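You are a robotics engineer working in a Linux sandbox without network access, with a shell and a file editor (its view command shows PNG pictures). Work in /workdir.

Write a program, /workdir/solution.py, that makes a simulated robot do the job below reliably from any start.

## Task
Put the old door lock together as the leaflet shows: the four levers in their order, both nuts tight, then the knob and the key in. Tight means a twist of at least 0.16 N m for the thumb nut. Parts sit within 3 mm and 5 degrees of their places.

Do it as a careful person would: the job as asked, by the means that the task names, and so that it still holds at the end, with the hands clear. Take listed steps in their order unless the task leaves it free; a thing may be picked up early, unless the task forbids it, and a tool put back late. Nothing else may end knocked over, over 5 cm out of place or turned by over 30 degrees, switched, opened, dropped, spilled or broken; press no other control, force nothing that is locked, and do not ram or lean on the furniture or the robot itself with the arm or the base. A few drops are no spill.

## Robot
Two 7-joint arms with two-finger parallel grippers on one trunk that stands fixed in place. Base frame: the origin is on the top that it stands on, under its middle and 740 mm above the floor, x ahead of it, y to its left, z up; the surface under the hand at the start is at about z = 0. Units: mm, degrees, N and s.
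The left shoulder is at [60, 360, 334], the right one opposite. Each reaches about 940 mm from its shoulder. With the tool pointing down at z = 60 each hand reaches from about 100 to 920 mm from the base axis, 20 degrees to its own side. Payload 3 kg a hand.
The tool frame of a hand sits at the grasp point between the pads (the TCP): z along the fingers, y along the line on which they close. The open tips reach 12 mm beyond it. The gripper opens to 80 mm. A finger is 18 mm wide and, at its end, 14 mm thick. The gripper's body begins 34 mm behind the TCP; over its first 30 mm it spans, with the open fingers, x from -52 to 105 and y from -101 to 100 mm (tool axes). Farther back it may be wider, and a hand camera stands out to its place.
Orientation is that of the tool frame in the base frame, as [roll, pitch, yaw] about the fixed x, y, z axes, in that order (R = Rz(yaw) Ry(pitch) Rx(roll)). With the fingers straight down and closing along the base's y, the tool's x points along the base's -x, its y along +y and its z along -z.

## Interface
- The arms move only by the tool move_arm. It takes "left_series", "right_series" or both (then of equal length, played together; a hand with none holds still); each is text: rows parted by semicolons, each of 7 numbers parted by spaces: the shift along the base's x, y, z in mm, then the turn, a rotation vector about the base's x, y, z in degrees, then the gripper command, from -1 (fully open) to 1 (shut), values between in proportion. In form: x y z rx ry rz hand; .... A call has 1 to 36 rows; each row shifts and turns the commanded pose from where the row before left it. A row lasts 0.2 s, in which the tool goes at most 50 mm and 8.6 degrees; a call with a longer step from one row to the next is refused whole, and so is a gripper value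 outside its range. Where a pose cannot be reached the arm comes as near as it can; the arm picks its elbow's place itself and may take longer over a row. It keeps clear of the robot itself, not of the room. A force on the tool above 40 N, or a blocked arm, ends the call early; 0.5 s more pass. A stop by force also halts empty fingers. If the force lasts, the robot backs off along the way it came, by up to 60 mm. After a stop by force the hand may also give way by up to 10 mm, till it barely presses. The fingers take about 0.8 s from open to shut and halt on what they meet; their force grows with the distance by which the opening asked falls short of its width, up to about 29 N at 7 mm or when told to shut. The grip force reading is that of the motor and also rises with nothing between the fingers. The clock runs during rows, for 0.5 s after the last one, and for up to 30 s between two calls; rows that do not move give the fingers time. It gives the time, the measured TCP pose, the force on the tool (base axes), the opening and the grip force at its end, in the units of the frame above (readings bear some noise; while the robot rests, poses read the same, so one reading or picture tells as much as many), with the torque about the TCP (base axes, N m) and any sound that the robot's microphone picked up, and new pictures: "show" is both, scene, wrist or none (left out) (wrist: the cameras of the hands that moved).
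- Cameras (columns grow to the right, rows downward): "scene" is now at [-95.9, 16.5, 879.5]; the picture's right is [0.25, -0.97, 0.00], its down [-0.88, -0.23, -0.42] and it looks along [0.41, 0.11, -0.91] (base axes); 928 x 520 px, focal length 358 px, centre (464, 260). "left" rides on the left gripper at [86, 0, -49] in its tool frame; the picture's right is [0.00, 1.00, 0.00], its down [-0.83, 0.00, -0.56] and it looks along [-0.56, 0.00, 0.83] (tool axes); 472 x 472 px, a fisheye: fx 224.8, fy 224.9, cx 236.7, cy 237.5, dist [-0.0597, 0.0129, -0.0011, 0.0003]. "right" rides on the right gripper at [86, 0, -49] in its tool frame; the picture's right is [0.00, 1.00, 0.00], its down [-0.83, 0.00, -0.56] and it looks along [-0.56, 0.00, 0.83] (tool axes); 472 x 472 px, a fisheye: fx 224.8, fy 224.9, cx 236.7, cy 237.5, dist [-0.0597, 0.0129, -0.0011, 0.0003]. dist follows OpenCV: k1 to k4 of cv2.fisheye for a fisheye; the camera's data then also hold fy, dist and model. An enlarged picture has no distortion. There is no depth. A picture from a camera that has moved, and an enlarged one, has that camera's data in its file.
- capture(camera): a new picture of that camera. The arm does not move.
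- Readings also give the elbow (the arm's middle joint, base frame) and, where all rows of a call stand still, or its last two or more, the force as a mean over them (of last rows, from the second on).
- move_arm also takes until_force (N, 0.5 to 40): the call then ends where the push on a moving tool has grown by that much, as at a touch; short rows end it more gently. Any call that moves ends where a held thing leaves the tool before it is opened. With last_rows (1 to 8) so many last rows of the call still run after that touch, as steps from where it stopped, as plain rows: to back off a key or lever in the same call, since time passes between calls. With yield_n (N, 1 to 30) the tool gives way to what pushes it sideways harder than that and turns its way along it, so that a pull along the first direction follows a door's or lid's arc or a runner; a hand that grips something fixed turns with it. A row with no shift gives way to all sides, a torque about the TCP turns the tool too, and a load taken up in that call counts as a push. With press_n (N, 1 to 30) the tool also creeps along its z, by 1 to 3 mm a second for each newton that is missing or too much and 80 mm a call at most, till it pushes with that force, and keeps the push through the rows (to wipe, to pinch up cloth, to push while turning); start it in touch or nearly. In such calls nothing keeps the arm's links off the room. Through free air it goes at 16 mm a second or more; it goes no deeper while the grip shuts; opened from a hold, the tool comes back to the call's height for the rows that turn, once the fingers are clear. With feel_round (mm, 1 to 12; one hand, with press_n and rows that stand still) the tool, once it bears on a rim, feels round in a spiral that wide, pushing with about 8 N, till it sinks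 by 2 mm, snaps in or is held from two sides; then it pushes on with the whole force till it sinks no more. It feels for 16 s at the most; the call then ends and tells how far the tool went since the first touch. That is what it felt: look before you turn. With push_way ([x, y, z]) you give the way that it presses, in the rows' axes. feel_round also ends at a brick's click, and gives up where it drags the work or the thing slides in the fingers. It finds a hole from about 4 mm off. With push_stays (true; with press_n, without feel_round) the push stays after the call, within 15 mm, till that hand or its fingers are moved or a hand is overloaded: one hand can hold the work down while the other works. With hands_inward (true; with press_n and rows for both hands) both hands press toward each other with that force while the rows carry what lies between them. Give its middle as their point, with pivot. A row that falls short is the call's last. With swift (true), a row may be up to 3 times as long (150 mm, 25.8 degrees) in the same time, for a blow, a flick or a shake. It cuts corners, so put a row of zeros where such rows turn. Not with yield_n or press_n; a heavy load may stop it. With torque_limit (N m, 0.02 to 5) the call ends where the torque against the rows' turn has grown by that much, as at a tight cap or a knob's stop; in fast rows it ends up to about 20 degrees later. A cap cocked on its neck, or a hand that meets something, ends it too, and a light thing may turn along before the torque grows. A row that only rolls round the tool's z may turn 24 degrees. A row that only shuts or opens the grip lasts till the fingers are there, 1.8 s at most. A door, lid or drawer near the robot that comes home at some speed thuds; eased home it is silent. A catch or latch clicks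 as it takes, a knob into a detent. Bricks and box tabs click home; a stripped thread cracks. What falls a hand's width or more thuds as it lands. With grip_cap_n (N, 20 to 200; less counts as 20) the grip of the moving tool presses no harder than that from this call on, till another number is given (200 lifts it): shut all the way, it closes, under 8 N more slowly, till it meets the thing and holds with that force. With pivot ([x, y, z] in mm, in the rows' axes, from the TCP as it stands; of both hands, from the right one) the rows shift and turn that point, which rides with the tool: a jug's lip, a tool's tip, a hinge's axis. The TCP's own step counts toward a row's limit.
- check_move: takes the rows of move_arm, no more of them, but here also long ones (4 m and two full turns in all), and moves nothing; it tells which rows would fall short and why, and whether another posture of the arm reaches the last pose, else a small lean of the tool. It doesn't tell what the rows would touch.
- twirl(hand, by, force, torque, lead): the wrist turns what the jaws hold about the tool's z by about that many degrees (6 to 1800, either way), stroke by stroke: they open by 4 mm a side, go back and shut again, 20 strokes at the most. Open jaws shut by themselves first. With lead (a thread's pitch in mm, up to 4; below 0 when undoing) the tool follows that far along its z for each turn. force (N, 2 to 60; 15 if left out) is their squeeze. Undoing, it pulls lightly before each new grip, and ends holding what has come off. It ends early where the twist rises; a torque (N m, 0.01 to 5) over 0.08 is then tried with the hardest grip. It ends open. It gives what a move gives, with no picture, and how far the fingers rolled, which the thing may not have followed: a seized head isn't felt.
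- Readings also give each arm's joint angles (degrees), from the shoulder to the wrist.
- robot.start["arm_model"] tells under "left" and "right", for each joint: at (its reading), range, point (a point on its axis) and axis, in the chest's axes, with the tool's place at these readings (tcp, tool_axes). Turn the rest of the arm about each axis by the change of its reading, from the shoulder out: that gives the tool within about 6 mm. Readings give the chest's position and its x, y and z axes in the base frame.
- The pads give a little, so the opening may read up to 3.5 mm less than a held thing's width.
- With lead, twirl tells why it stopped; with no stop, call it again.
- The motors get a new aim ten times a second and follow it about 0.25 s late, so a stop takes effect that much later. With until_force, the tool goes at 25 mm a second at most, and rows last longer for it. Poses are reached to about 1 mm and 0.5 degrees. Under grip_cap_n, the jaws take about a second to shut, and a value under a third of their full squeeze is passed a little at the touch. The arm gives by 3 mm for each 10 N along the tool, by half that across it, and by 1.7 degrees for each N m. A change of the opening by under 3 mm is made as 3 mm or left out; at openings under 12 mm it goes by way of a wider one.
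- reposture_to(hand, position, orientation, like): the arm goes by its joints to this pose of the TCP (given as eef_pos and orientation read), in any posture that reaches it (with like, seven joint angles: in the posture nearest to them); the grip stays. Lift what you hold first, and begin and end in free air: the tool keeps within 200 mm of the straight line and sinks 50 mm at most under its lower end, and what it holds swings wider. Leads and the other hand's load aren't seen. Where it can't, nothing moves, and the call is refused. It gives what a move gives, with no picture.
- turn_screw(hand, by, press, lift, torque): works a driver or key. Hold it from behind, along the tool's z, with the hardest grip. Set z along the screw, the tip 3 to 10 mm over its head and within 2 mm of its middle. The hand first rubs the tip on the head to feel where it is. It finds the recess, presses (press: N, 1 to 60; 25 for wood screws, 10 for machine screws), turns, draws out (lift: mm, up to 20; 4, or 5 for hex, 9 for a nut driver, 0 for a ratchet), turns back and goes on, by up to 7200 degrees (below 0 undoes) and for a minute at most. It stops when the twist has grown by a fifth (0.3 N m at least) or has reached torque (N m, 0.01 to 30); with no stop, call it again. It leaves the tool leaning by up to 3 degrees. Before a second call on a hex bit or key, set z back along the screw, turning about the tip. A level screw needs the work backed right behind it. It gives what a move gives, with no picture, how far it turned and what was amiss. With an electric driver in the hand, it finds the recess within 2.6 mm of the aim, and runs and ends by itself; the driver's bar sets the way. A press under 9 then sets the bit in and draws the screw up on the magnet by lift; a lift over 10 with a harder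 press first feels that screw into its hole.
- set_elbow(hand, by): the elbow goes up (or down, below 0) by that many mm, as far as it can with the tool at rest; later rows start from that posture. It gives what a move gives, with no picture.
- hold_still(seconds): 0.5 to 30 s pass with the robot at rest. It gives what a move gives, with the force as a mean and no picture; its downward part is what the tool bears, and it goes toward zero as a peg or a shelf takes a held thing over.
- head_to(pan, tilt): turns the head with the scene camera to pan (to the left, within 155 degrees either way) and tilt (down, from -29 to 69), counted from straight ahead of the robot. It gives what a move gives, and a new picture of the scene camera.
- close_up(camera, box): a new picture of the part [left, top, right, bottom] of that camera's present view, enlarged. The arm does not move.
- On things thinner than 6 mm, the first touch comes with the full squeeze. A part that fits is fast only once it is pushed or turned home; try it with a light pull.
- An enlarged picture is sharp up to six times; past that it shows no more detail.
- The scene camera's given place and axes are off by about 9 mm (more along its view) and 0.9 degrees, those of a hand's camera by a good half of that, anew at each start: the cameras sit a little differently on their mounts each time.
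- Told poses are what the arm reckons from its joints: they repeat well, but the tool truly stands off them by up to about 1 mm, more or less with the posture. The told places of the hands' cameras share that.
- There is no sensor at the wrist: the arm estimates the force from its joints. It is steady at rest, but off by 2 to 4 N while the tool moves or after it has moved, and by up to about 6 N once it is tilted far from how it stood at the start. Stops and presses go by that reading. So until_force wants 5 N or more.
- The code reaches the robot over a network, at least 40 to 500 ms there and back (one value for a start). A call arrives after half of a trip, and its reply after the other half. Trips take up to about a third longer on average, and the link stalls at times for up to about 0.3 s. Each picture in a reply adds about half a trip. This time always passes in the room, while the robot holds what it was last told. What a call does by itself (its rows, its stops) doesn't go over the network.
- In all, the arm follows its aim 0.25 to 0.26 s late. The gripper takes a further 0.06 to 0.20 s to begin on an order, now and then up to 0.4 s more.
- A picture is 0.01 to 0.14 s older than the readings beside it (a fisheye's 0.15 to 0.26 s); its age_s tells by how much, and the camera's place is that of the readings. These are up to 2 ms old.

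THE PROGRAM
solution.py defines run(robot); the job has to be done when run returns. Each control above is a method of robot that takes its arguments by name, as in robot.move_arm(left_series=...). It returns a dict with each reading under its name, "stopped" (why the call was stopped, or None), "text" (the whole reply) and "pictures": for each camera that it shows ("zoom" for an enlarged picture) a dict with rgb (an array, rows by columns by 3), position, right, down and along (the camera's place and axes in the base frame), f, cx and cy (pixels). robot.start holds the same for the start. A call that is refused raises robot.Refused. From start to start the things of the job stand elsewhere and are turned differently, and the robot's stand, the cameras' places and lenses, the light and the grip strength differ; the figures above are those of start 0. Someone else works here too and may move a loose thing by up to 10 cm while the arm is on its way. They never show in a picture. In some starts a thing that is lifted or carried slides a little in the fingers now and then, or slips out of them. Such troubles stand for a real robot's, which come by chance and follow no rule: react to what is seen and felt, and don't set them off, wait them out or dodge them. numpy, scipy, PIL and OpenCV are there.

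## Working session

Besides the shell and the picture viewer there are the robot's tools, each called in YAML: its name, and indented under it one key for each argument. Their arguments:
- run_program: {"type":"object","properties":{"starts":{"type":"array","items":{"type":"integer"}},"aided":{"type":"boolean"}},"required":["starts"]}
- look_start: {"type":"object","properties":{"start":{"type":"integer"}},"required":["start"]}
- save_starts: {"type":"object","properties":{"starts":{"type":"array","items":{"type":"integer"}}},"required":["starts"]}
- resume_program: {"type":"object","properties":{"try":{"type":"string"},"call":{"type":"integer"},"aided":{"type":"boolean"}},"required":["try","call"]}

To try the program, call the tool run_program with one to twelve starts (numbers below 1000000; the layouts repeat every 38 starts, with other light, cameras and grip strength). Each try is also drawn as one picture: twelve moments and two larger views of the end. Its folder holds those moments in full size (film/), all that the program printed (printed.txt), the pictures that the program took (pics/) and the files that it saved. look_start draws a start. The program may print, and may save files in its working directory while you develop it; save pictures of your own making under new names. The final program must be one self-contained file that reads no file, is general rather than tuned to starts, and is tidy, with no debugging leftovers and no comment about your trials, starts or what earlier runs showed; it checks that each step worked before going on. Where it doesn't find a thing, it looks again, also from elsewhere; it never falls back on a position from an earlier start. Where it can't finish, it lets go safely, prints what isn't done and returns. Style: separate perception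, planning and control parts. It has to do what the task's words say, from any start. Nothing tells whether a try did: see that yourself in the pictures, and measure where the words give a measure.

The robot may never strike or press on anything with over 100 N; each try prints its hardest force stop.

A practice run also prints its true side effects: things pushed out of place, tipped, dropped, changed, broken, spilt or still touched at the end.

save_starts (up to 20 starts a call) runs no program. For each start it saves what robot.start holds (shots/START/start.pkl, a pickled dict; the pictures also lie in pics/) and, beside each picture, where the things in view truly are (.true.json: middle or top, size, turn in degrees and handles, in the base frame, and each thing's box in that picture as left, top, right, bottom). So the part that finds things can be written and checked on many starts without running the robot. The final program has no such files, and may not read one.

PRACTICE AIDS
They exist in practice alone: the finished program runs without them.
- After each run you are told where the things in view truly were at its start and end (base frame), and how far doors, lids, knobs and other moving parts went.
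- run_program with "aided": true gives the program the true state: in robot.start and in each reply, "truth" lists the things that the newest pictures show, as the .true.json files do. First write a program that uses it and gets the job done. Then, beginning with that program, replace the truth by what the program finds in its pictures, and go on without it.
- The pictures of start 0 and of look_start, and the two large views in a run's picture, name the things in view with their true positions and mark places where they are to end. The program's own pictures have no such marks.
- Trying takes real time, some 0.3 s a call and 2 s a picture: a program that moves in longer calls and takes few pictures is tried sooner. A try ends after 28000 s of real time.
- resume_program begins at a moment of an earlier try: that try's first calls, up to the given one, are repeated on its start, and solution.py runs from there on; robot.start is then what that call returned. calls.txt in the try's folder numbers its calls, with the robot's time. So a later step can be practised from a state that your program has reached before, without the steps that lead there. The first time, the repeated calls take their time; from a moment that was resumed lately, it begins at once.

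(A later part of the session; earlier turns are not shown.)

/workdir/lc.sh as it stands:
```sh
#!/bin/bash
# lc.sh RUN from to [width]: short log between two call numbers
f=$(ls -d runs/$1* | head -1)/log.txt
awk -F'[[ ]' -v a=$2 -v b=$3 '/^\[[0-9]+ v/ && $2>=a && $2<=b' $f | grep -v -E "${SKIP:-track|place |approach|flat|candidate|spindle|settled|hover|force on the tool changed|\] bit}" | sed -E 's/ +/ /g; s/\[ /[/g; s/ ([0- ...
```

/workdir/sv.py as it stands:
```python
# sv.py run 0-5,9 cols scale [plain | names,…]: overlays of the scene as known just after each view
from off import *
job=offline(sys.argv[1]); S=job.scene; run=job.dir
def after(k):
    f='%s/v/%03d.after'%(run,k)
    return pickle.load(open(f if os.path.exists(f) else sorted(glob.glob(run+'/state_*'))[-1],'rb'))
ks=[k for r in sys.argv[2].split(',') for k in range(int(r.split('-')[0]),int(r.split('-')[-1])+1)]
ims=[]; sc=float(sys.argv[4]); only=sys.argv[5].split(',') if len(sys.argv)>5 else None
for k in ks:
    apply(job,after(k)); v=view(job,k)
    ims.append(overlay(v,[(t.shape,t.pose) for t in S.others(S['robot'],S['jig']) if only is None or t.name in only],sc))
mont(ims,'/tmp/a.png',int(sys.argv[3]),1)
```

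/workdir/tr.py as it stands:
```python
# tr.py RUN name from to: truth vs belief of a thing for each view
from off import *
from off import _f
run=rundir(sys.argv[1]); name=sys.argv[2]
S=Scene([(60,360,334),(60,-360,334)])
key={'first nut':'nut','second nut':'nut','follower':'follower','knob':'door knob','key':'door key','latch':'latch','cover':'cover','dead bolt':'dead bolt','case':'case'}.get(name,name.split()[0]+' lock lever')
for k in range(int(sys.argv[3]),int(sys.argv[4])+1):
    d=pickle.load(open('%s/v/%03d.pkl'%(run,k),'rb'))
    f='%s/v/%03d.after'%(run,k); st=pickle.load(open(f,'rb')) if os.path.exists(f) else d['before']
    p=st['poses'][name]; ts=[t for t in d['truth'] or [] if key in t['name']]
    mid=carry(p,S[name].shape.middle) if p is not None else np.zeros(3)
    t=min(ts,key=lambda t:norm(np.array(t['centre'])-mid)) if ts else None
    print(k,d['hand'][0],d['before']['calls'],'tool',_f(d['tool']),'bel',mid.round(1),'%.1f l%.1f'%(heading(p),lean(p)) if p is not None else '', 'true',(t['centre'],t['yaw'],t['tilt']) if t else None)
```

```bash
cd /workdir; SKIP="track|place |approach|flat|candidate|settled|hover|\] bit|force on the tool changed" ./lc.sh 042_start12 415 530 200 | head -60; sed -n '/^#44[0-9] twirl/,/^#/p' runs/042_start12/replies.txt | grep -E "^#|rolled|strokes|stopped|sound|right_eef|right_wrist|right_finger" | cut -c1-200
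```

```text
[415 v151] sits? first nut [0.62 -1.12 0.02 0.28 -0.31 -0.65]
[415 v151] ===== second nut (480 MB)
[415 v151] sits? second nut [54.74 -375.96 -40.72 1.07 -0.38 2.54]
[415 v151] sits? second nut [54.74 -375.96 -40.72 1.07 -0.38 2.54]
[415 v151] plan second nut seat left <0 0 17.2 | -180 0 -180> 6.43 6.88
[417 v151] REFUSED reposture_to was refused: it found no way there; nothing moved {'hand': 'left', 'position': [321.5276837725686, -381.1114225634622, 82.19999999999999], 'orientation': [-180, -0, -17
[425 v153] gap 24.10 24.60
[427 v154] then seat <1.3 -0 17 | -179.9 -0.3 179.6> <266.7 -5.3 45 | -0.4 -1.1 -89.4>
[433 v158] aim [-0.42 0.39 -20.87 -0.1 -0.25 0.01] grip <1.2 -0.1 17.1 | -179.9 -0.4 179>
[440 v158] press [0.62 -0.99 6.97 0.1 0.25 -0.01] [1.8, -1.5, -0.8]
[441 v158] twirl 720 0.25 None 720.00 <265.2 -6 63.1 | 179.6 -1.1 -90.6>
[443 v158] stopped twirl the twist at the wrist rose to the torque asked for
[443 v158] twirl 720 0.25 the twist at the wrist rose to the torque asked for 290.00 <264.9 -5.8 56.4 | 180 0 1.7>
[446 v160] sits? second nut [0.03 -0.82 -0.07 0.55 0.42 1.18]
[446 v160] ===== knob (480 MB)
[446 v160] sits? knob [-150.86 21.03 -22.95 0.04 0.14 17.22]
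[446 v160] plan knob seat left <0 0 56 | 180 0 75> 1.84 1.85
[460 v162] gap 47.90 49
[462 v163] spindle [[-36.63 -30.73 -26.68 1.64 2.21 2.36 17.87 31.94 42.59]
[462 v163] then seat <-0.1 0.1 54.1 | -179.7 0.2 75.5> <299.4 12.3 23 | 0.1 -0.1 -89.4>
[468 v166] spindle [[-35.03 -32.15 -19.56 -0.32 -0.09 -0.08 13.3 30.74 43.79]
[468 v166] follower <0.2 -0.1 0 | -0 0 -178.8>
[473 v169] spindle [[-39.05 -29.62 -20.69 -0.82 -0.45 -0.25 13.45 30.76 39.48]
[473 v169] follower <0.1 -0.1 0 | -0 -0 -177.1>
[473 v169] aim [-0.15 -0.66 -23.38 0.24 -0.79 1.47] grip <0 0.9 56.3 | -179.5 -0.6 74.5>
[480 v169] press [0.35 -0.14 15.78 -0.2 -0.36 -0.17] [1.5, 0.8, -0.6]
[481 v169] stopped move_arm stopped in row 3 (left hand): it sank and bears again, or is held from two sides
[481 v169] felt [-4.25 1.06 11.48 -0.68 0.68 -1.28] [0, 0.1, -2.1]
[486 v172] spindle [[-37.43 -33.57 -19.1 -1.39 -1.2 -1.17 19.83 31.64 44.52]
[486 v172] follower <-0 -0.2 -0 | 0 0 -177.8>
[486 v172] aim [3.76 -0.83 -25.41 0.56 -0.96 1.07] grip <-0.1 0.4 54.7 | -179.7 -0.9 74.9>
[488 v172] press [-0.16 -0.07 17.21 0.03 -0. -0.15] [0.1, 1.1, -1.6]
[489 v172] stopped move_arm stopped in row 3 (left hand): it sank and bears again, or is held from two sides
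[489 v172] felt [2.84 -2.87 12.31 0.66 0.46 -2.05] [2.5, -0.9, -1.2]
[494 v175] spindle [[-39.29 -27.87 -23.83 -8.61 4.82 6.67 11.29 28.3 42.02]
[494 v175] follower <-0.1 -0.1 0 | 0 0 -179.7>
[494 v175] aim [-3.29 2.52 -23.97 -3.8 -9.22 1.58] grip <-0.4 -0.4 54.7 | 179.3 -10.2 76.6>
[496 v175] press [-0.11 0.48 17.37 -0.2 0.22 0.03] [1.1, -0.2, -2.7]
[497 v175] stopped move_arm stopped in row 3 (left hand): it sank and bears again, or is held from two sides
[497 v175] felt [-6.51 2.78 13.37 -1.13 0.54 -0.55] [-0.1, 0.9, 0.3]
[502 v178] spindle [[-35.07 -30.24 -23.32 -8.05 0.19 0.47 13.82 29.25 42.6 ]
[502 v178] follower <-0 -0.1 0 | 0 0 178.9>
[502 v178] aim [6.82 -3.11 -23.58 2.58 2.9 -1.64] grip <-0.2 -0.4 54.3 | 179.7 -6.6 75.7>
[509 v178] press [-0.32 -0.29 16.98 -0.01 -0.05 -0.09] [1.3, -0.4, -2.1]
[510 v178] stopped move_arm stopped in row 3 (left hand): it sank and bears again, or is held from two sides
[510 v178] felt [-3.22 1.41 12.88 -0.53 0.31 -1.56] [-0.7, 1.2, 0.8]
[515 v181] spindle [[-38.97 -25.63 -17.02 -2.68 -0.74 -0.7 13.84 28.83 40.96]
[515 v181] follower <-0 -0.1 -0 | 0 0 178.4>
[515 v181] aim [4.13 -1.38 -23.8 0.45 -0.21 1.21] grip <0.3 0.1 54.1 | 179.8 -6.6 75.8>
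[522 v181] press [-0.03 0.38 17.7 -0.37 -0.23 -0.19] [0.9, 0.6, -1.6]
[523 v181] stopped move_arm stopped in row 3 (left hand): it sank and bears again, or is held from two sides
[523 v181] felt [-2.33 0.78 13.2 -0.69 0.08 -1.34] [-1.1, 0, -2]
[524 v181] TROUBLE the knob does not go in 
#441 twirl {'hand': 'left', 'by': 720, 'torque': 0.25, 'lead': 1.0, 'force': 25}
right_eef_pos: [365.3, -576.7, 496.6]
right_wrist_torque: [0.22, 0.0, 0.1]
right_finger_gap: 11.6
fingers rolled: 720.0
strokes: 5
#442 move_arm {'left_series': '0.092 0.381 -1.657 0.274 -0.103 0.001 0.045;0.092 0.381 -1.657 0.274 -0.103 0.001 0.045;0.092 0.381 -1.657 0.274 -0.103 0.001 0.045;0.092 0.381 -1.657 0.274 -0.103 0.001
#443 twirl {'hand': 'left', 'by': 720, 'torque': 0.25, 'lead': 1.0, 'force': 25}
right_eef_pos: [365.3, -576.7, 496.6]
right_wrist_torque: [0.24, -0.01, 0.11]
right_finger_gap: 11.6
fingers rolled: 290.0
strokes: 4
stopped: the twist at the wrist rose to the torque asked for
#444 move_arm {'left_series': '0.000 0.000 11.250 0.000 0.000 0.000 0.030;0.000 0.000 11.250 0.000 0.000 0.000 0.030;0.000 0.000 11.250 0.000 0.000 0.000 0.030;0.000 0.000 11.250 0.000 0.000 0.000 0.0
```

```bash
cd /workdir; export OPENBLAS_NUM_THREADS=1; python3 tr.py 042_start12 "second nut" 156 162 | sed -E 's/tool <([^|]*)\|[^>]*>/\1/'; python3 tr.py 042_start12 "follower" 164 170 | sed -E 's/tool <[^>]*>//'; python3 tr.py 042_start12 "knob" 164 172 | sed -E 's/tool <[^>]*>//'; for r in runs/041* runs/042*; do awk '/===== first nut/,/===== knob/' $r/log.txt | grep -E "\] (press|felt)|twirl 7" | grep -v stopped | sed -E 's/.*\] press \[ *[^ ]+ +[^ ]+ +([^ ]+).*/\nP\1/; s/.*\] felt \[ *[^ ]+ +[^ ]+ +([^ ]+).*/F\1/; s/.* ([0-9]+)\.00 <[^ ]+ [^ ]+ ([^ ]+).*/\1@\2/' | tr '\n' ' '; echo ${r:5}; done; python3 sv.py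 042_start12 157-159,167,168,171 3 1.0 "second nut,knob,follower"
```

```text
156 l 432 265.9 -6.0 78.5  bel [265.9  -5.   68.8] -88.8 l1.3 true ([266.0, -5.0, 69.0], 59.0, 1)
157 l 433 265.9 -6.0 78.5  bel [265.9  -5.   68.8] -88.8 l1.3 true ([266.0, -5.0, 69.0], 59.0, 1)
158 l 445 264.6 -5.8 101.7  bel [265.5  -5.6  48. ] -88.3 l1.2 true ([265.0, -5.0, 48.0], 107.0, 0)
159 l 446 264.6 -5.8 101.7  bel [265.5  -5.6  48. ] -88.3 l1.2 true ([265.0, -5.0, 48.0], 107.0, 0)
160 l 450 148.7 33.8 121.1  bel [265.5  -5.6  48. ] -88.3 l1.2 true ([265.0, -5.0, 48.0], 107.0, 0)
161 l 452 148.5 32.4 78.5  bel [265.5  -5.6  48. ] -88.3 l1.2 true ([265.0, -5.0, 48.0], 107.0, 0)
162 l 462 147.3 33.6 121.5  bel [265.5  -5.6  48. ] -88.3 l1.2 true ([265.0, -5.0, 48.0], 107.0, 0)
164 l 466  bel [299.8  11.8  27.9] 90.7 l0.4 true ([297.0, 11.0, 28.0], 81.0, 14)
165 r 468  bel [299.4   9.8  29.4] 91.4 l1.5 true ([297.0, 11.0, 28.0], 81.0, 14)
166 l 470  bel [299.1  10.   28.5] 91.0 l1.2 true ([297.0, 11.0, 28.0], 81.0, 14)
167 l 471  bel [299.1  10.   28.5] 91.0 l1.2 true ([297.0, 11.0, 28.0], 81.0, 14)
168 r 473  bel [299.   10.2  28.5] 92.7 l1.2 true ([297.0, 11.0, 28.0], 81.0, 14)
169 l 483  bel [298.8  10.4  28.3] 92.8 l1.1 true ([297.0, 11.0, 28.0], 80.0, 14)
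170 l 484  bel [298.8  10.4  28.3] 92.8 l1.1 true ([297.0, 11.0, 28.0], 80.0, 14)
164 l 466  bel [299.2  12.2 120.4] -89.3 l0.4 true ([299.0, 13.0, 119.0], 1.0, 0)
165 r 468  bel [298.3  12.3 119. ] -88.2 l0.2 true ([298.0, 13.0, 119.0], 1.0, 0)
166 l 470  bel [299.3  11.2  80.2] -88.7 l1.5 true ([299.0, 12.0, 80.0], 1.0, 1)
167 l 471  bel [299.3  11.2  80.2] -88.7 l1.5 true ([299.0, 12.0, 80.0], 1.0, 1)
168 r 473  bel [298.8  11.3  79.5] -88.7 l1.5 true ([299.0, 12.0, 80.0], 1.0, 1)
169 l 483  bel [293.9  11.6  79.7] -88.5 l1.9 true ([295.0, 12.0, 81.0], 1.0, 2)
170 l 484  bel [293.9  11.6  79.7] -88.5 l1.9 true ([295.0, 12.0, 80.0], 1.0, 2)
171 r 486  bel [294.5  11.7  81.3] -88.9 l1.8 true ([295.0, 12.0, 80.0], 1.0, 2)
172 l 491  bel [300.8   8.6  79.4] -89.8 l0.5 true ([298.0, 10.0, 79.0], 0.0, 8)
 P5.18 720@57.3 720@51.6 720@51.6 11@53.1  P5.41 720@57.2 720@52.5 720@51.8 467@54.2 1@52.7 041_start3
 P4.75 720@57.1 720@49.9 720@51.3 11@53.8  P4.82 720@57.4 720@52.1 720@52.1 12@52.9 041_start30
 P5.15 720@56.5 720@52.6 720@52.2 2@53.2  P5.1 720@60.8 720@52.5 720@52.6 174@52.2 041_start5
 P5.17 720@58.6 720@51.3 720@51.4 11@53.3  P5.47 720@58.5 720@52.3 720@51.9 11@52.6 041_start6
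 P5.41 720@56.2 720@50.6 720@50.7 69@52.7  P4.14 720@57.4 720@53.5 720@53.9 2@53.0 041_start7
 P4.31 720@56.9 720@51.7 720@52.6 11@54.7  P11.71 F5.31 720@57.9 720@52.0 720@51.6 11@52.8 041_start8
 P4.4 720@58.4 720@52.7 720@52.2 1@53.4  P4.62 720@59.3 720@53.8 720@53.0 12@53.6 042_start10
 P9.55 F4.35 720@58.1 720@51.1 720@52.0 80@54.3  P10.86 F5.26 720@57.2 720@52.1 720@51.5 11@53.4 042_start11
 P4.82 720@58.1 720@52.3 506@52.0  P6.97 720@63.1 290@56.4 042_start12
 P6.38 720@59.1 720@50.7 720@50.2 2@52.3  P10.33 F4.63 720@57.2 561@52.0 720@51.8 108@53.3 042_start13
 P5.72 720@58.1 720@50.3 720@51.2 11@51.9  P14.04 F6.84 720@55.7 720@52.4 682@51.9 042_start14
 P5.16 720@56.6 720@52.6 720@52.2 11@52.1  P11.86 F6.06 720@56.7 720@52.1 679@53.1 042_start15
```

View /tmp/a.png

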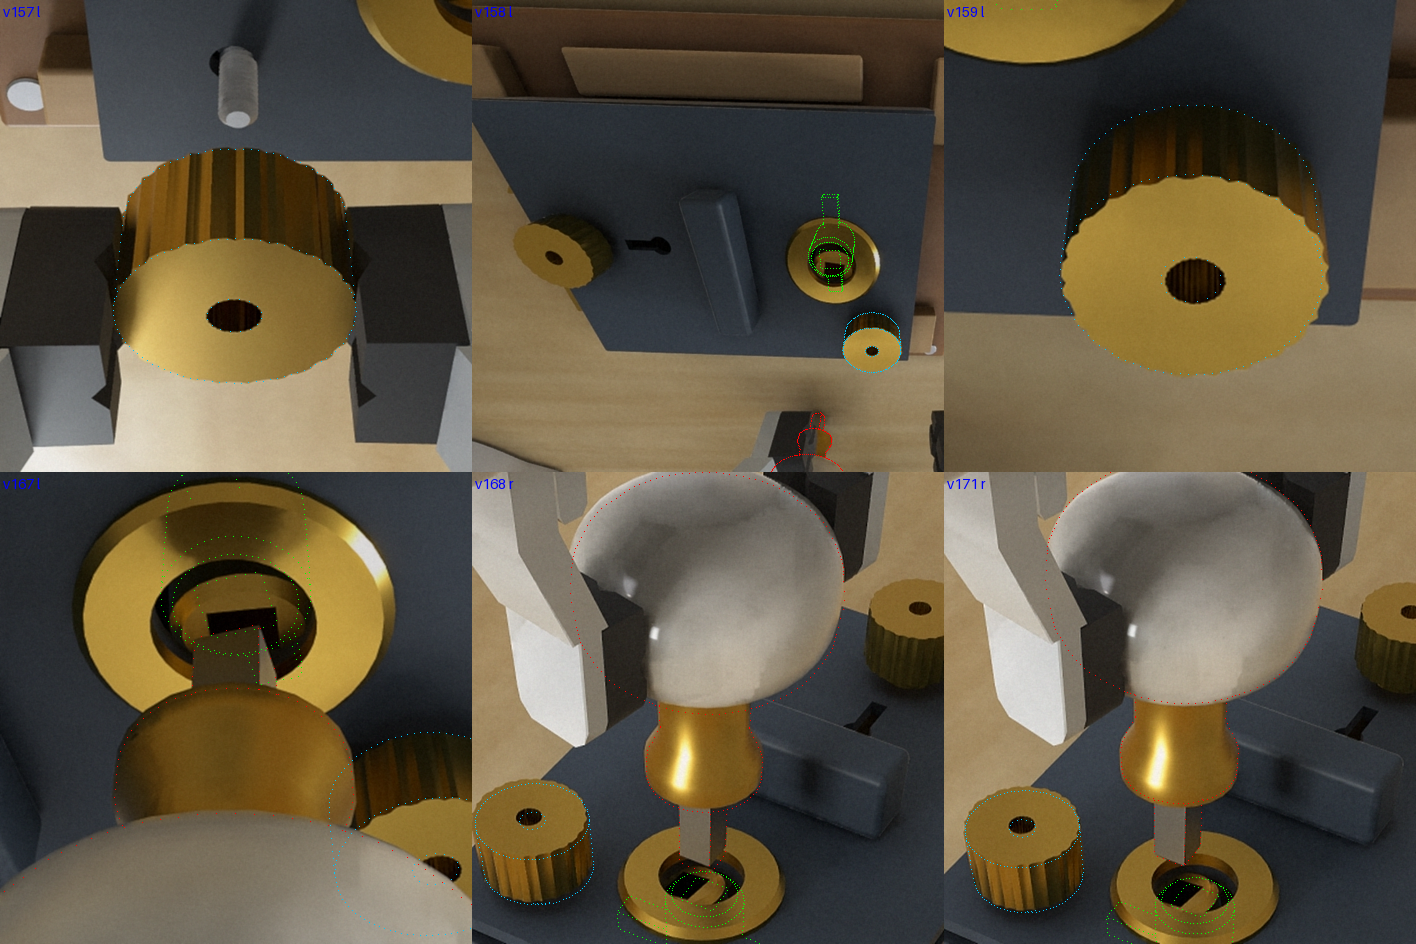

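```bash
cd /workdir; export OPENBLAS_NUM_THREADS=1; SKIP="track|place |approach|flat|candidate|settled|hover|\] bit|force on the tool changed" ./lc.sh 042_start12 258 415 170 | grep -v -E "REFUSED|twirl|gap" | head -50; python3 tr.py 042_start12 "follower" 112 150 | sed -E 's/tool <[^>]*>//' | awk '{k=$0; sub(/.*true/,"",k); if(k!=p) print; p=k}';  python3 tr.py 042_start12 "cover" 136 162 | sed -E 's/tool <[^>]*>//' | awk '{k=$0; sub(/.*true/,"",k); if(k!=p) print; p=k}'
```

```text
[270 v99] then seat <1.8 0 10.8 | -179.8 0.1 0> <277.2 67.9 29.4 | -0.1 0.1 -89.9>
[276 v103] aim [0.36 0.2 -16.18 -0.16 -0.34 -0.27] grip <1.7 -0 10.8 | -179.8 0.1 0>
[278 v103] press [0.44 0.6 1.68 0.16 -0.16 -0.23] [-1.7, -1.1, 1.2]
[282 v105] sits? black lever [-0.08 -0.14 0.43 1.38 0.16 0.61]
[282 v105] ===== follower (480 MB)
[282 v105] sits? follower [153.27 59.34 -16.67 0.12 0.22 50.62]
[282 v105] plan follower seat right <0 0 23.5 | 180 0 60> 0.70 1.28
[292 v108] then seat <-0.5 -1 22.3 | -179.8 0.5 64.1> <300.1 9.7 16.7 | -0.1 0.2 90.2>
[298 v112] aim [-0.56 -0.04 -12.36 0.04 -0.02 -0.16] grip <-0.4 -0.8 22.3 | 179.8 0.5 64.8>
[300 v112] press [0.16 0.14 0.96 -0.04 0.02 0.16] [-0.8, -2.5, 5.5]
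[304 v114] sits? follower [-0.19 0.42 0.27 -0.03 0.38 -0.05]
[304 v114] ===== latch (480 MB)
[304 v114] sits? latch [-142.14 119.8 -16.34 -0.09 -0.13 11.81]
[304 v114] plan latch seat right <6 0 13.3 | 180 0 0> 1.55 2.40
[315 v117] then seat <4 -0 12.4 | 179.9 0.5 -0.1> <327.6 66 16.3 | -0.1 0.1 -89.8>
[321 v121] aim [1.05 -0.41 -26.34 -0.15 0.31 -0.09] grip <3.9 -0.1 12.3 | 179.9 0.6 -0.1>
[323 v121] press [0.35 0.11 1.14 -0.16 0.09 0.09] [-0.1, -1.5, 5.3]
[327 v123] sits? latch [0.45 0.18 0.96 -0.75 -0.85 0. ]
[327 v123] ===== cover (480 MB)
[331 v126] sits? black lever [-0.07 0.11 0.61 1.43 -0.3 0.7 ]
[335 v129] sits? follower [0.22 1.31 -1.49 1.37 -0.51 0.09]
[335 v129] sits? cover [-169.88 -238.26 -34.05 0.17 0.02 119.78]
[335 v129] plan cover seat left <0 1.8 19.8 | 180 15 90> 5.85 7.14
[342 v130] TROUBLE the fingers do not get to the cover 
[350 v132] refine cover 0.59 <130 -189.3 -1.5 | 1.3 0.5 30.4> [0.59 0.59
[350 v132] sits? cover [-169.77 -239.12 -34.05 0.17 0.02 120.17]
[350 v132] plan cover seat left <1.8 0 19.8 | 180 15 0> 4.88 7.36
[364 v135] then seat <4.4 0.2 19 | 179.9 34 -0.2> <299.9 49.3 34.1 | -0.1 -0.1 -89.9>
[373 v140] aim [-0.2 -0.38 -23.67 0.29 0.1 -0.35] grip <5.3 0.4 19 | 179.9 37.3 -0.5>
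[377 v140] press [-0.5 0.68 0.07 0.01 0.22 -0.11] [0.8, 0.5, -3]
[381 v142] sits? cover [0.25 -0.48 0.04 0.1 -0.12 -0.48]
[381 v142] ===== first nut (480 MB)
[381 v142] sits? first nut [-51.58 -330.05 -37.04 0.17 -0.06 3.42]
[381 v142] sits? first nut [-51.58 -330.05 -37.04 0.17 -0.06 3.42]
[381 v142] plan first nut seat left <0 0 17.2 | 180 0 60> 1.84 2.87
[394 v145] then seat <-0.3 -0.5 17.4 | 179.9 -0.1 59> <305.5 106.9 41.3 | -0 0.2 60.2>
[400 v149] aim [0.01 -0.26 -20.92 0.04 0.08 -0. ] grip <-0.5 -0.7 17.2 | 179.8 -0.1 58.5>
[407 v149] press [0.09 0.16 4.82 0.04 -0.03 0. ] [-0.5, 0.6, 0.5]
[415 v151] sits? first nut [0.62 -1.12 0.02 0.28 -0.31 -0.65]
[415 v151] ===== second nut (480 MB)
[415 v151] sits? second nut [54.74 -375.96 -40.72 1.07 -0.38 2.54]
[415 v151] sits? second nut [54.74 -375.96 -40.72 1.07 -0.38 2.54]
[415 v151] plan second nut seat left <0 0 17.2 | -180 0 -180> 6.43 6.88
112 r 303  bel [299.5   9.8  26.7] 90.1 l0.5 true ([299.0, 10.0, 27.0], 90.0, 0)
140 l 380  bel [300.5  10.1  25. ] 90.3 l1.3 true ([300.0, 10.0, 27.0], 90.0, 0)
149 l 414  bel [300.7  12.2  27.8] 90.7 l0.3 true ([298.0, 10.0, 28.0], 85.0, 12)
136 l 369  bel [299.6  49.6 108. ] -89.8 l3.1 true ([300.0, 50.0, 108.0], -90.0, 3)
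138 l 372  bel [300.3  49.2  66.9] -89.5 l0.5 true ([301.0, 50.0, 67.0], -90.0, 0)
140 l 380  bel [300.4  48.4  43.3] -90.3 l0.1 true ([300.0, 50.0, 43.0], -90.0, 0)
149 l 414  bel [300.4  50.7  45.5] -89.9 l1.0 true ([299.0, 51.0, 45.0], -90.0, 1)
```

```bash
cd /workdir; export OPENBLAS_NUM_THREADS=1; grep -i -B0 -E "sound|thud|click|crack|heard" runs/04[12]_start*/replies.txt | cut -c1-150 | head; awk '/^#40[6-9] |^#41[0-3] /{p=1} /^#414 /{p=0} p' runs/042_start12/replies.txt | grep -E "^#|rolled|strokes|stopped|left_eef|left_ori|left_cont|left_wrist|left_finger|time" | cut -c1-110 | tr '\n' ' ' | sed 's/#/\n#/g; s/left_//g'; echo; python3 tr.py 042_start12 "first nut" 146 150 | sed -E 's/tool <[^>]*>//'; python3 tr.py 042_start12 "case" 139 150 | sed -E 's/tool <[^>]*>//' | cut -c1-100; python3 sv.py 042_start12 140,147,149,150 4 1.0 "cover,first nut"
```

```text
#406 move_arm {'series': '0.419 0.560 0.278 0.000 0.000 0.000 1.000'} time_s: 731.2 eef_pos: [306.8, 107.8, 69.6] orientation: [-179.8, -0.2, 119.1] contact_force: [2.5, 1.3, -1.2] wrist_torque: [-0.24, 0.11, -0.1] finger_gap: 23.8 
#407 move_arm {'series': '-0.111 -0.095 -1.440 0.008 -0.046 -0.000 1.000;-0.111 -0.095 -1.440 0.008 -0.04 time_s: 733.6 eef_pos: [306.0, 107.2, 59.4] orientation: [179.8, -0.1, 119.1] contact_force: [-0.5, 0.6, 0.5] wrist_torque: [-0.08, -0.17, 0.09] finger_gap: 23.8 stopped in row 8 (left hand): the force on the tool changed by as much as was asked; the commanded pose now li 
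#408 twirl {'hand': 'left', 'by': 720, 'torque': 0.25, 'lead': 1.0, 'force': 25} time_s: 776.0 eef_pos: [305.4, 108.1, 58.1] orientation: [-179.5, -0.5, -61.5] contact_force: [1.7, 0.1, 0.5] wrist_torque: [0.14, 0.0, -0.11] finger_gap: 37.8 fingers rolled: 720.0 strokes: 5 
#409 move_arm {'series': '0.036 -0.098 -1.569 0.067 0.226 -0.001 0.055;0.036 -0.098 -1.569 0.067 0.226 -0 time_s: 777.2 eef_pos: [304.8, 107.7, 53.1] orientation: [179.9, 0.4, -61.5] contact_force: [2.0, 3.4, -0.8] wrist_torque: [-0.19, -0.01, -0.16] finger_gap: 37.8 
#410 twirl {'hand': 'left', 'by': 720, 'torque': 0.25, 'lead': 1.0, 'force': 25} time_s: 828.1 eef_pos: [304.7, 108.0, 52.3] orientation: [-179.5, 0.1, -61.5] contact_force: [-1.0, 1.1, -2.6] wrist_torque: [-0.13, -0.16, -0.02] finger_gap: 37.8 fingers rolled: 720.0 strokes: 5 
#411 move_arm {'series': '0.809 -0.195 1.094 -0.326 0.392 0.000 0.055', 'until_force': 6.0} time_s: 828.9 eef_pos: [304.7, 108.2, 53.2] orientation: [179.8, 0.0, -61.5] contact_force: [1.1, -0.9, -2.6] wrist_torque: [0.08, 0.08, -0.05] finger_gap: 37.8 
#412 twirl {'hand': 'left', 'by': 720, 'torque': 0.25, 'lead': 1.0, 'force': 25} time_s: 876.3 eef_pos: [304.6, 107.9, 52.0] orientation: [-180.0, 0.8, 5.8] contact_force: [0.0, 1.0, -0.8] wrist_torque: [-0.19, -0.15, 0.01] finger_gap: 37.8 fingers rolled: 506.0 strokes: 5 stopped: the twist at the wrist rose to the torque asked for 
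#413 move_arm {'series': '0.000 0.000 15.000 0.000 0.000 0.000 0.055;0.000 0.000 15.000 0.000 0.000 0.000 time_s: 877.8 eef_pos: [305.0, 108.3, 97.2] orientation: [179.9, 0.9, 5.8] contact_force: [0.1, 0.1, 0.2] wrist_torque: [-0.11, 0.09, -0.21] finger_gap: 37.8 
146 l 397  bel [305.  107.2 114.1] 60.4 l0.0 true ([305.0, 107.0, 113.0], -81.0, 0)
147 l 399  bel [305.5 108.1  65.8] 60.6 l0.1 true ([305.0, 109.0, 65.0], -81.0, 0)
148 l 400  bel [305.5 108.1  65.8] 60.6 l0.1 true ([305.0, 109.0, 65.0], -81.0, 0)
149 l 414  bel [305.7 108.1  45.9] 60.0 l0.8 true ([305.0, 108.0, 45.0], 110.0, 0)
150 l 415  bel [305.7 108.1  45.9] 60.0 l0.8 true ([305.0, 108.0, 45.0], 110.0, 0)
139 l 373  bel [300.1  48.8  30.7] -89.8 l0.2 true ([300.0, 50.0, 30.0], -90.0, 0)
140 l 380  bel [300.1  48.8  30.7] -89.8 l0.2 true ([300.0, 50.0, 30.0], -90.0, 0)
141 l 381  bel [300.1  48.8  30.7] -89.8 l0.2 true ([300.0, 50.0, 30.0], -90.0, 0)
142 l 386  bel [300.1  48.8  30.7] -89.8 l0.2 true ([300.0, 50.0, 30.0], -90.0, 0)
143 l 388  bel [300.1  48.8  30.7] -89.8 l0.2 true ([300.0, 50.0, 30.0], -90.0, 0)
144 l 394  bel [300.1  48.8  30.7] -89.8 l0.2 true ([300.0, 50.0, 30.0], -90.0, 0)
145 l 396  bel [300.3  50.1  31.1] -89.7 l0.1 true ([300.0, 50.0, 30.0], -90.0, 0)
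146 l 397  bel [300.3  50.1  31.1] -89.7 l0.1 true ([300.0, 50.0, 30.0], -90.0, 0)
147 l 399  bel [300.2  49.8  30.9] -89.8 l0.0 true ([300.0, 50.0, 30.0], -90.0, 0)
148 l 400  bel [300.2  49.8  30.9] -89.8 l0.0 true ([300.0, 50.0, 30.0], -90.0, 0)
149 l 414  bel [300.1  50.9  32.9] -89.4 l1.1 true ([300.0, 50.0, 30.0], -90.0, 0)
150 l 415  bel [300.1  50.9  32.9] -89.4 l1.1 true ([300.0, 50.0, 30.0], -90.0, 0)
```

View /tmp/a.png

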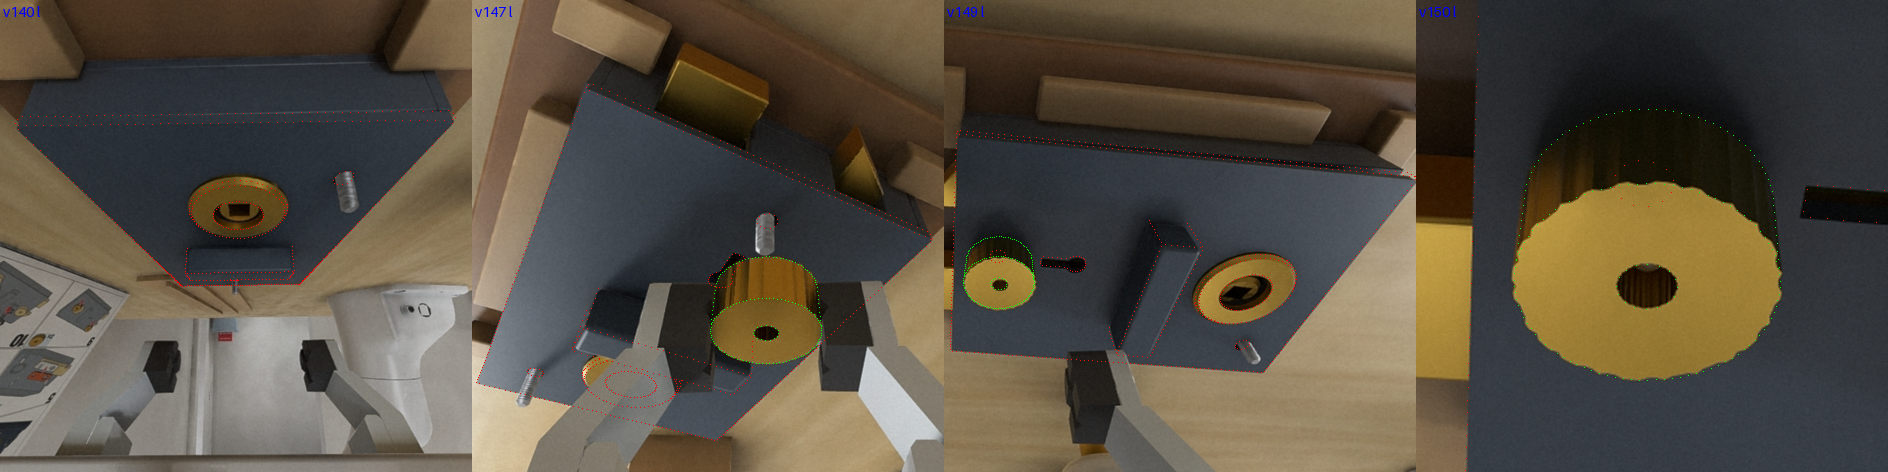

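```bash
cd /workdir; export OPENBLAS_NUM_THREADS=1; n=$(grep "===== key" runs/042_start14/log.txt | sed -E 's/\[([0-9]+).*/\1/'); SKIP="track|place |approach|flat|candidate|settled|hover|force on the tool changed|stopped move" ./lc.sh 042_start14 $n 990 150 | head -64
```

```text
[551 v184] sits? knob [-0.36 0.65 -0.87 -0.01 -0.53 2.95]
[551 v184] ===== key (527 MB)
[551 v184] sits? key [115.56 -274.16 -10.76 0.4 -0.04 -11.5 ]
[551 v184] plan key seat right <0 0 66.5 | 180 0 0> 0.00 0.03
[561 v186] gap 5.40 4.70
[562 v186] then seat <0 0 66.5 | 180 0 0> <355.4 28.7 15.8 | 0 -0.4 -90.1>
[569 v190] aim [0.23 -0.42 -30.62 0.6 0.16 0.13] grip <0 0 66.5 | 180 0 0>
[576 v190] press [-0.33 0.12 -0.78 0.2 -0.25 -0.13] [-1.6, -0.9, 1.7]
[621 v204] refine key 0.69 <356.5 36.1 14.5 | 0.4 0.4 92.1> [0.69 0.61
[621 v204] sits? key [1.31 7.18 -1.51 -0.62 -0.89 -177.85]
[621 v204] plan key seat right <0 0 66.5 | 180 0 180> 0.04 2.16
[633 v206] gap 5.40 4.70
[634 v206] then seat <0 0 66.5 | -180 0 -180> <355.4 29.1 16 | -0 -0.2 -90>
[642 v210] aim [-0.3 0.65 -29.74 -0.05 0.01 -0.44] grip <0 0 66.5 | -180 0 -180>
[649 v210] press [0.3 -0.05 20.24 0.05 -0.01 0.34] [-1.4, -0.2, 0.8]
[650 v210] felt [0.6 1.65 18.54 -0.05 0.29 -0.86] [-2.5, -1.8, 6.1]
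[653 v212] aim [-0.69 -2.6 -27.39 0.43 -0.17 0.14] grip <0 0 66.5 | -180 0 -180>
[656 v212] press [-0.01 0.3 18.49 -0.23 0.26 -0.14] [0.6, 0.1, -0.5]
[657 v212] felt [1.89 -1.2 17.69 0.57 0.76 -0.33] [-4.7, 2.8, 7.8]
[660 v214] aim [-2.78 4.31 -27.35 0.1 -0.08 0.08] grip <0 0 66.5 | -180 0 -180>
[665 v214] press [0.08 0.49 18.35 -0.2 0.08 -0.08] [0.2, 0.1, -0.4]
[666 v214] felt [1.08 -1.01 17.55 0.7 0.38 -0.78] [-3.5, 3.5, 5.1]
[669 v216] aim [-1.77 4.33 -26.54 0.12 -0.37 0.59] grip <0 0 66.5 | -180 0 -180>
[672 v216] press [-0.13 0.27 16.94 0.28 -0.13 -0.09] [-1.1, 0.4, 0.9]
[673 v216] felt [1.27 1.87 17.24 0.47 0.48 0.62] [-5.3, 0.2, 5.8]
[676 v218] aim [-2.28 -1.37 -28.28 -0.07 0.58 0.25] grip <0 0 66.5 | -180 0 -180>
[683 v218] press [-0.52 0.07 17.68 -0.03 -0.48 -0.25] [-0.5, 0.3, 0.2]
[684 v218] felt [1.08 0.67 17.38 0.67 0.42 -0.05] [-7.3, 3.1, 5.3]
[685 v218] TROUBLE the key does not go in 
[693 v219] set down False <429.9 219.5 -2.7 | -0.1 0 59.7>
[702 v221] refine key 0.62 <439.8 201.8 5.3 | -91.1 -2.2 -41.3> [0.62 0.54
[702 v221] sits? key [107.8 200.8 -49.69 -40.04 84.54 36.07]
[702 v221] plan key hand left <0 -9.8 30.5 | -90 90 0> 3.61 3.61
[710 v223] gap 4.80 6.40
[712 v224] bit 13.40 -0.03
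[712 v224] then hand <-0.2 -10.7 29 | -2.4 89.7 86.6> <341.8 14.8 265.4 | -20.4 -11.6 144.6>
[715 v225] bit 13.06 1.73
[719 v227] bit 7.33 -12.15
[722 v229] bit 3.86 -13.03
[728 v229] gap 5.10 4.70
[731 v229] then seat <0 0 66.5 | 180 0 0> <357.1 29.3 16.5 | 0.3 0 -90.1>
[737 v233] aim [0.39 -0.11 -30.41 0.02 -0.02 -0.19] grip <0 0 66.5 | 180 0 0>
[744 v233] press [0.11 0.51 4.31 -0.12 0.12 0.19] [-0.6, 0, -0.1]
[745 v233] felt [-2.69 1.21 0.91 -1.02 -0.28 -0.41] [1.7, 1.6, -0.3]
[790 v247] refine key 0.81 <354.8 36.2 15.1 | 0.9 0.2 90.8> [0.81 0.64
[790 v247] sits? key [0.26 7.12 -0.54 -1.29 -0.58 -179.31]
[790 v247] plan key seat right <0 0 66.5 | 180 0 180> 0.08 2.20
[801 v249] gap 5.40 4.70
[802 v249] then seat <-0 -0 66.5 | 180 0 180> <355.1 29.1 15.7 | 0.1 -0.1 -89.9>
[810 v253] aim [0.57 0.04 -29.88 0.25 -0.05 0.01] grip <-0 -0 66.5 | 180 0 180>
[817 v253] press [0.13 0.76 18.88 0.15 -0.05 -0.01] [-0.9, 0.3, 0.7]
[818 v253] felt [0.73 -1.64 18.08 0.45 0.15 -1. ] [-0.2, 3.2, 5.1]
[821 v255] aim [0.17 1.95 -26.64 0.11 -0.48 -0.06] grip <-0 -0 66.5 | 180 0 180>
[828 v255] press [1.03 0.55 17.94 -0.11 0.48 0.06] [-0.1, 0, -0.4]
[829 v255] felt [1.13 -2.05 17.44 0.29 0.08 -0.54] [1, -2.7, 6.9]
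[832 v257] aim [0.94 2.73 -26.97 -0.43 -0.61 0.31] grip <-0 -0 66.5 | 180 0 180>
[839 v257] press [0.26 -0.03 17.57 -0.27 -0.19 0.29] [0.1, -0.5, -0.5]
[840 v257] felt [-1.14 -0.33 17.27 -0.17 -0.69 0.09] [4.6, -1.9, 6.2]
[843 v259] aim [3.89 0.16 -26.86 0.12 0.09 0.05] grip <-0 -0 66.5 | 180 0 180>
[845 v259] press [0.41 0.64 17.46 -0.12 -0.09 0.05] [-1, 0, 0.8]
[846 v259] felt [0.51 -1.56 17.06 0.38 -0.09 -0.45] [-2, 2.6, 6.9]
[849 v261] aim [-0.33 3.6 -27.39 -0.03 -0.19 -0.61] grip <-0 -0 66.5 | 180 0 180>
[852 v261] press [0.33 -0.2 17.89 0.03 0.19 0.61] [0.5, 0.3, 0.6]
[853 v261] felt [1.73 -1.7 17.39 0.73 0.99 0.11] [-6, 4.2, 8.8]
```

```bash
cd /workdir; export OPENBLAS_NUM_THREADS=1; sed -n '/^\[576 /,/^\[621 /p' runs/042_start14/log.txt | grep -E "track key|sits|refine|approach" | sed -E 's/ +/ /g' | cut -c1-110 | head -30; python3 tr.py 042_start14 "key" 188 204 | sed -E 's/tool <[^>]*>//' | awk '{k=$0; sub(/.*true/,"",k); if(k!=p) print; p=k}'; python3 sv.py 042_start14 191,193,195,197,202,203 3 1.0 "key"
```

```text
[582 v193 1946s] track key 0.26 [-2.08 2.36 -3.29 0.66 -0.54 4.81]
[582 v193 1946s] track key 0.29 [-0.96 2.09 -0.27 -5.37 3.83 -0.82]
[587 v196 1957s] track key 0.34 [ 0.57 2.2 1.48 -0.07 -0.89 -0.93]
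[587 v196 1957s] track key 0.33 [ 2.46 1.96 -0.6 -6.49 4.3 1.21]
[612 v199 2005s] track key 0.29 [-0.15 2.24 -0.14 0.31 -0.18 1.95]
[612 v199 2005s] track key 0.29 [-0.03 2.06 -0.18 -5.85 2.21 0.84]
[617 v202 2015s] track key 0.30 [-1.18 1.97 3.21 -0.36 -1.11 1.7 ]
[617 v202 2016s] track key 0.30 [ 2.12 2.01 0.5 -6.27 -1.78 0.66]
[621 v204 2024s] refine key 0.69 <356.5 36.1 14.5 | 0.4 0.4 92.1> [0.69 0.61 0.6 0.57 0.51 0.38]
188 r 568  bel [355.4  28.3  85.1] -90.0 l0.3 true ([356.0, 28.0, 86.0], -90.0, 0)
190 r 580  bel [355.5  28.2  54.4] -89.9 l0.3 true ([356.0, 32.0, 54.0], -90.0, 7)
196 l 610  bel [355.5  29.2  54.2] -90.1 l0.2 true ([356.0, 33.0, 54.0], -89.0, 9)
```

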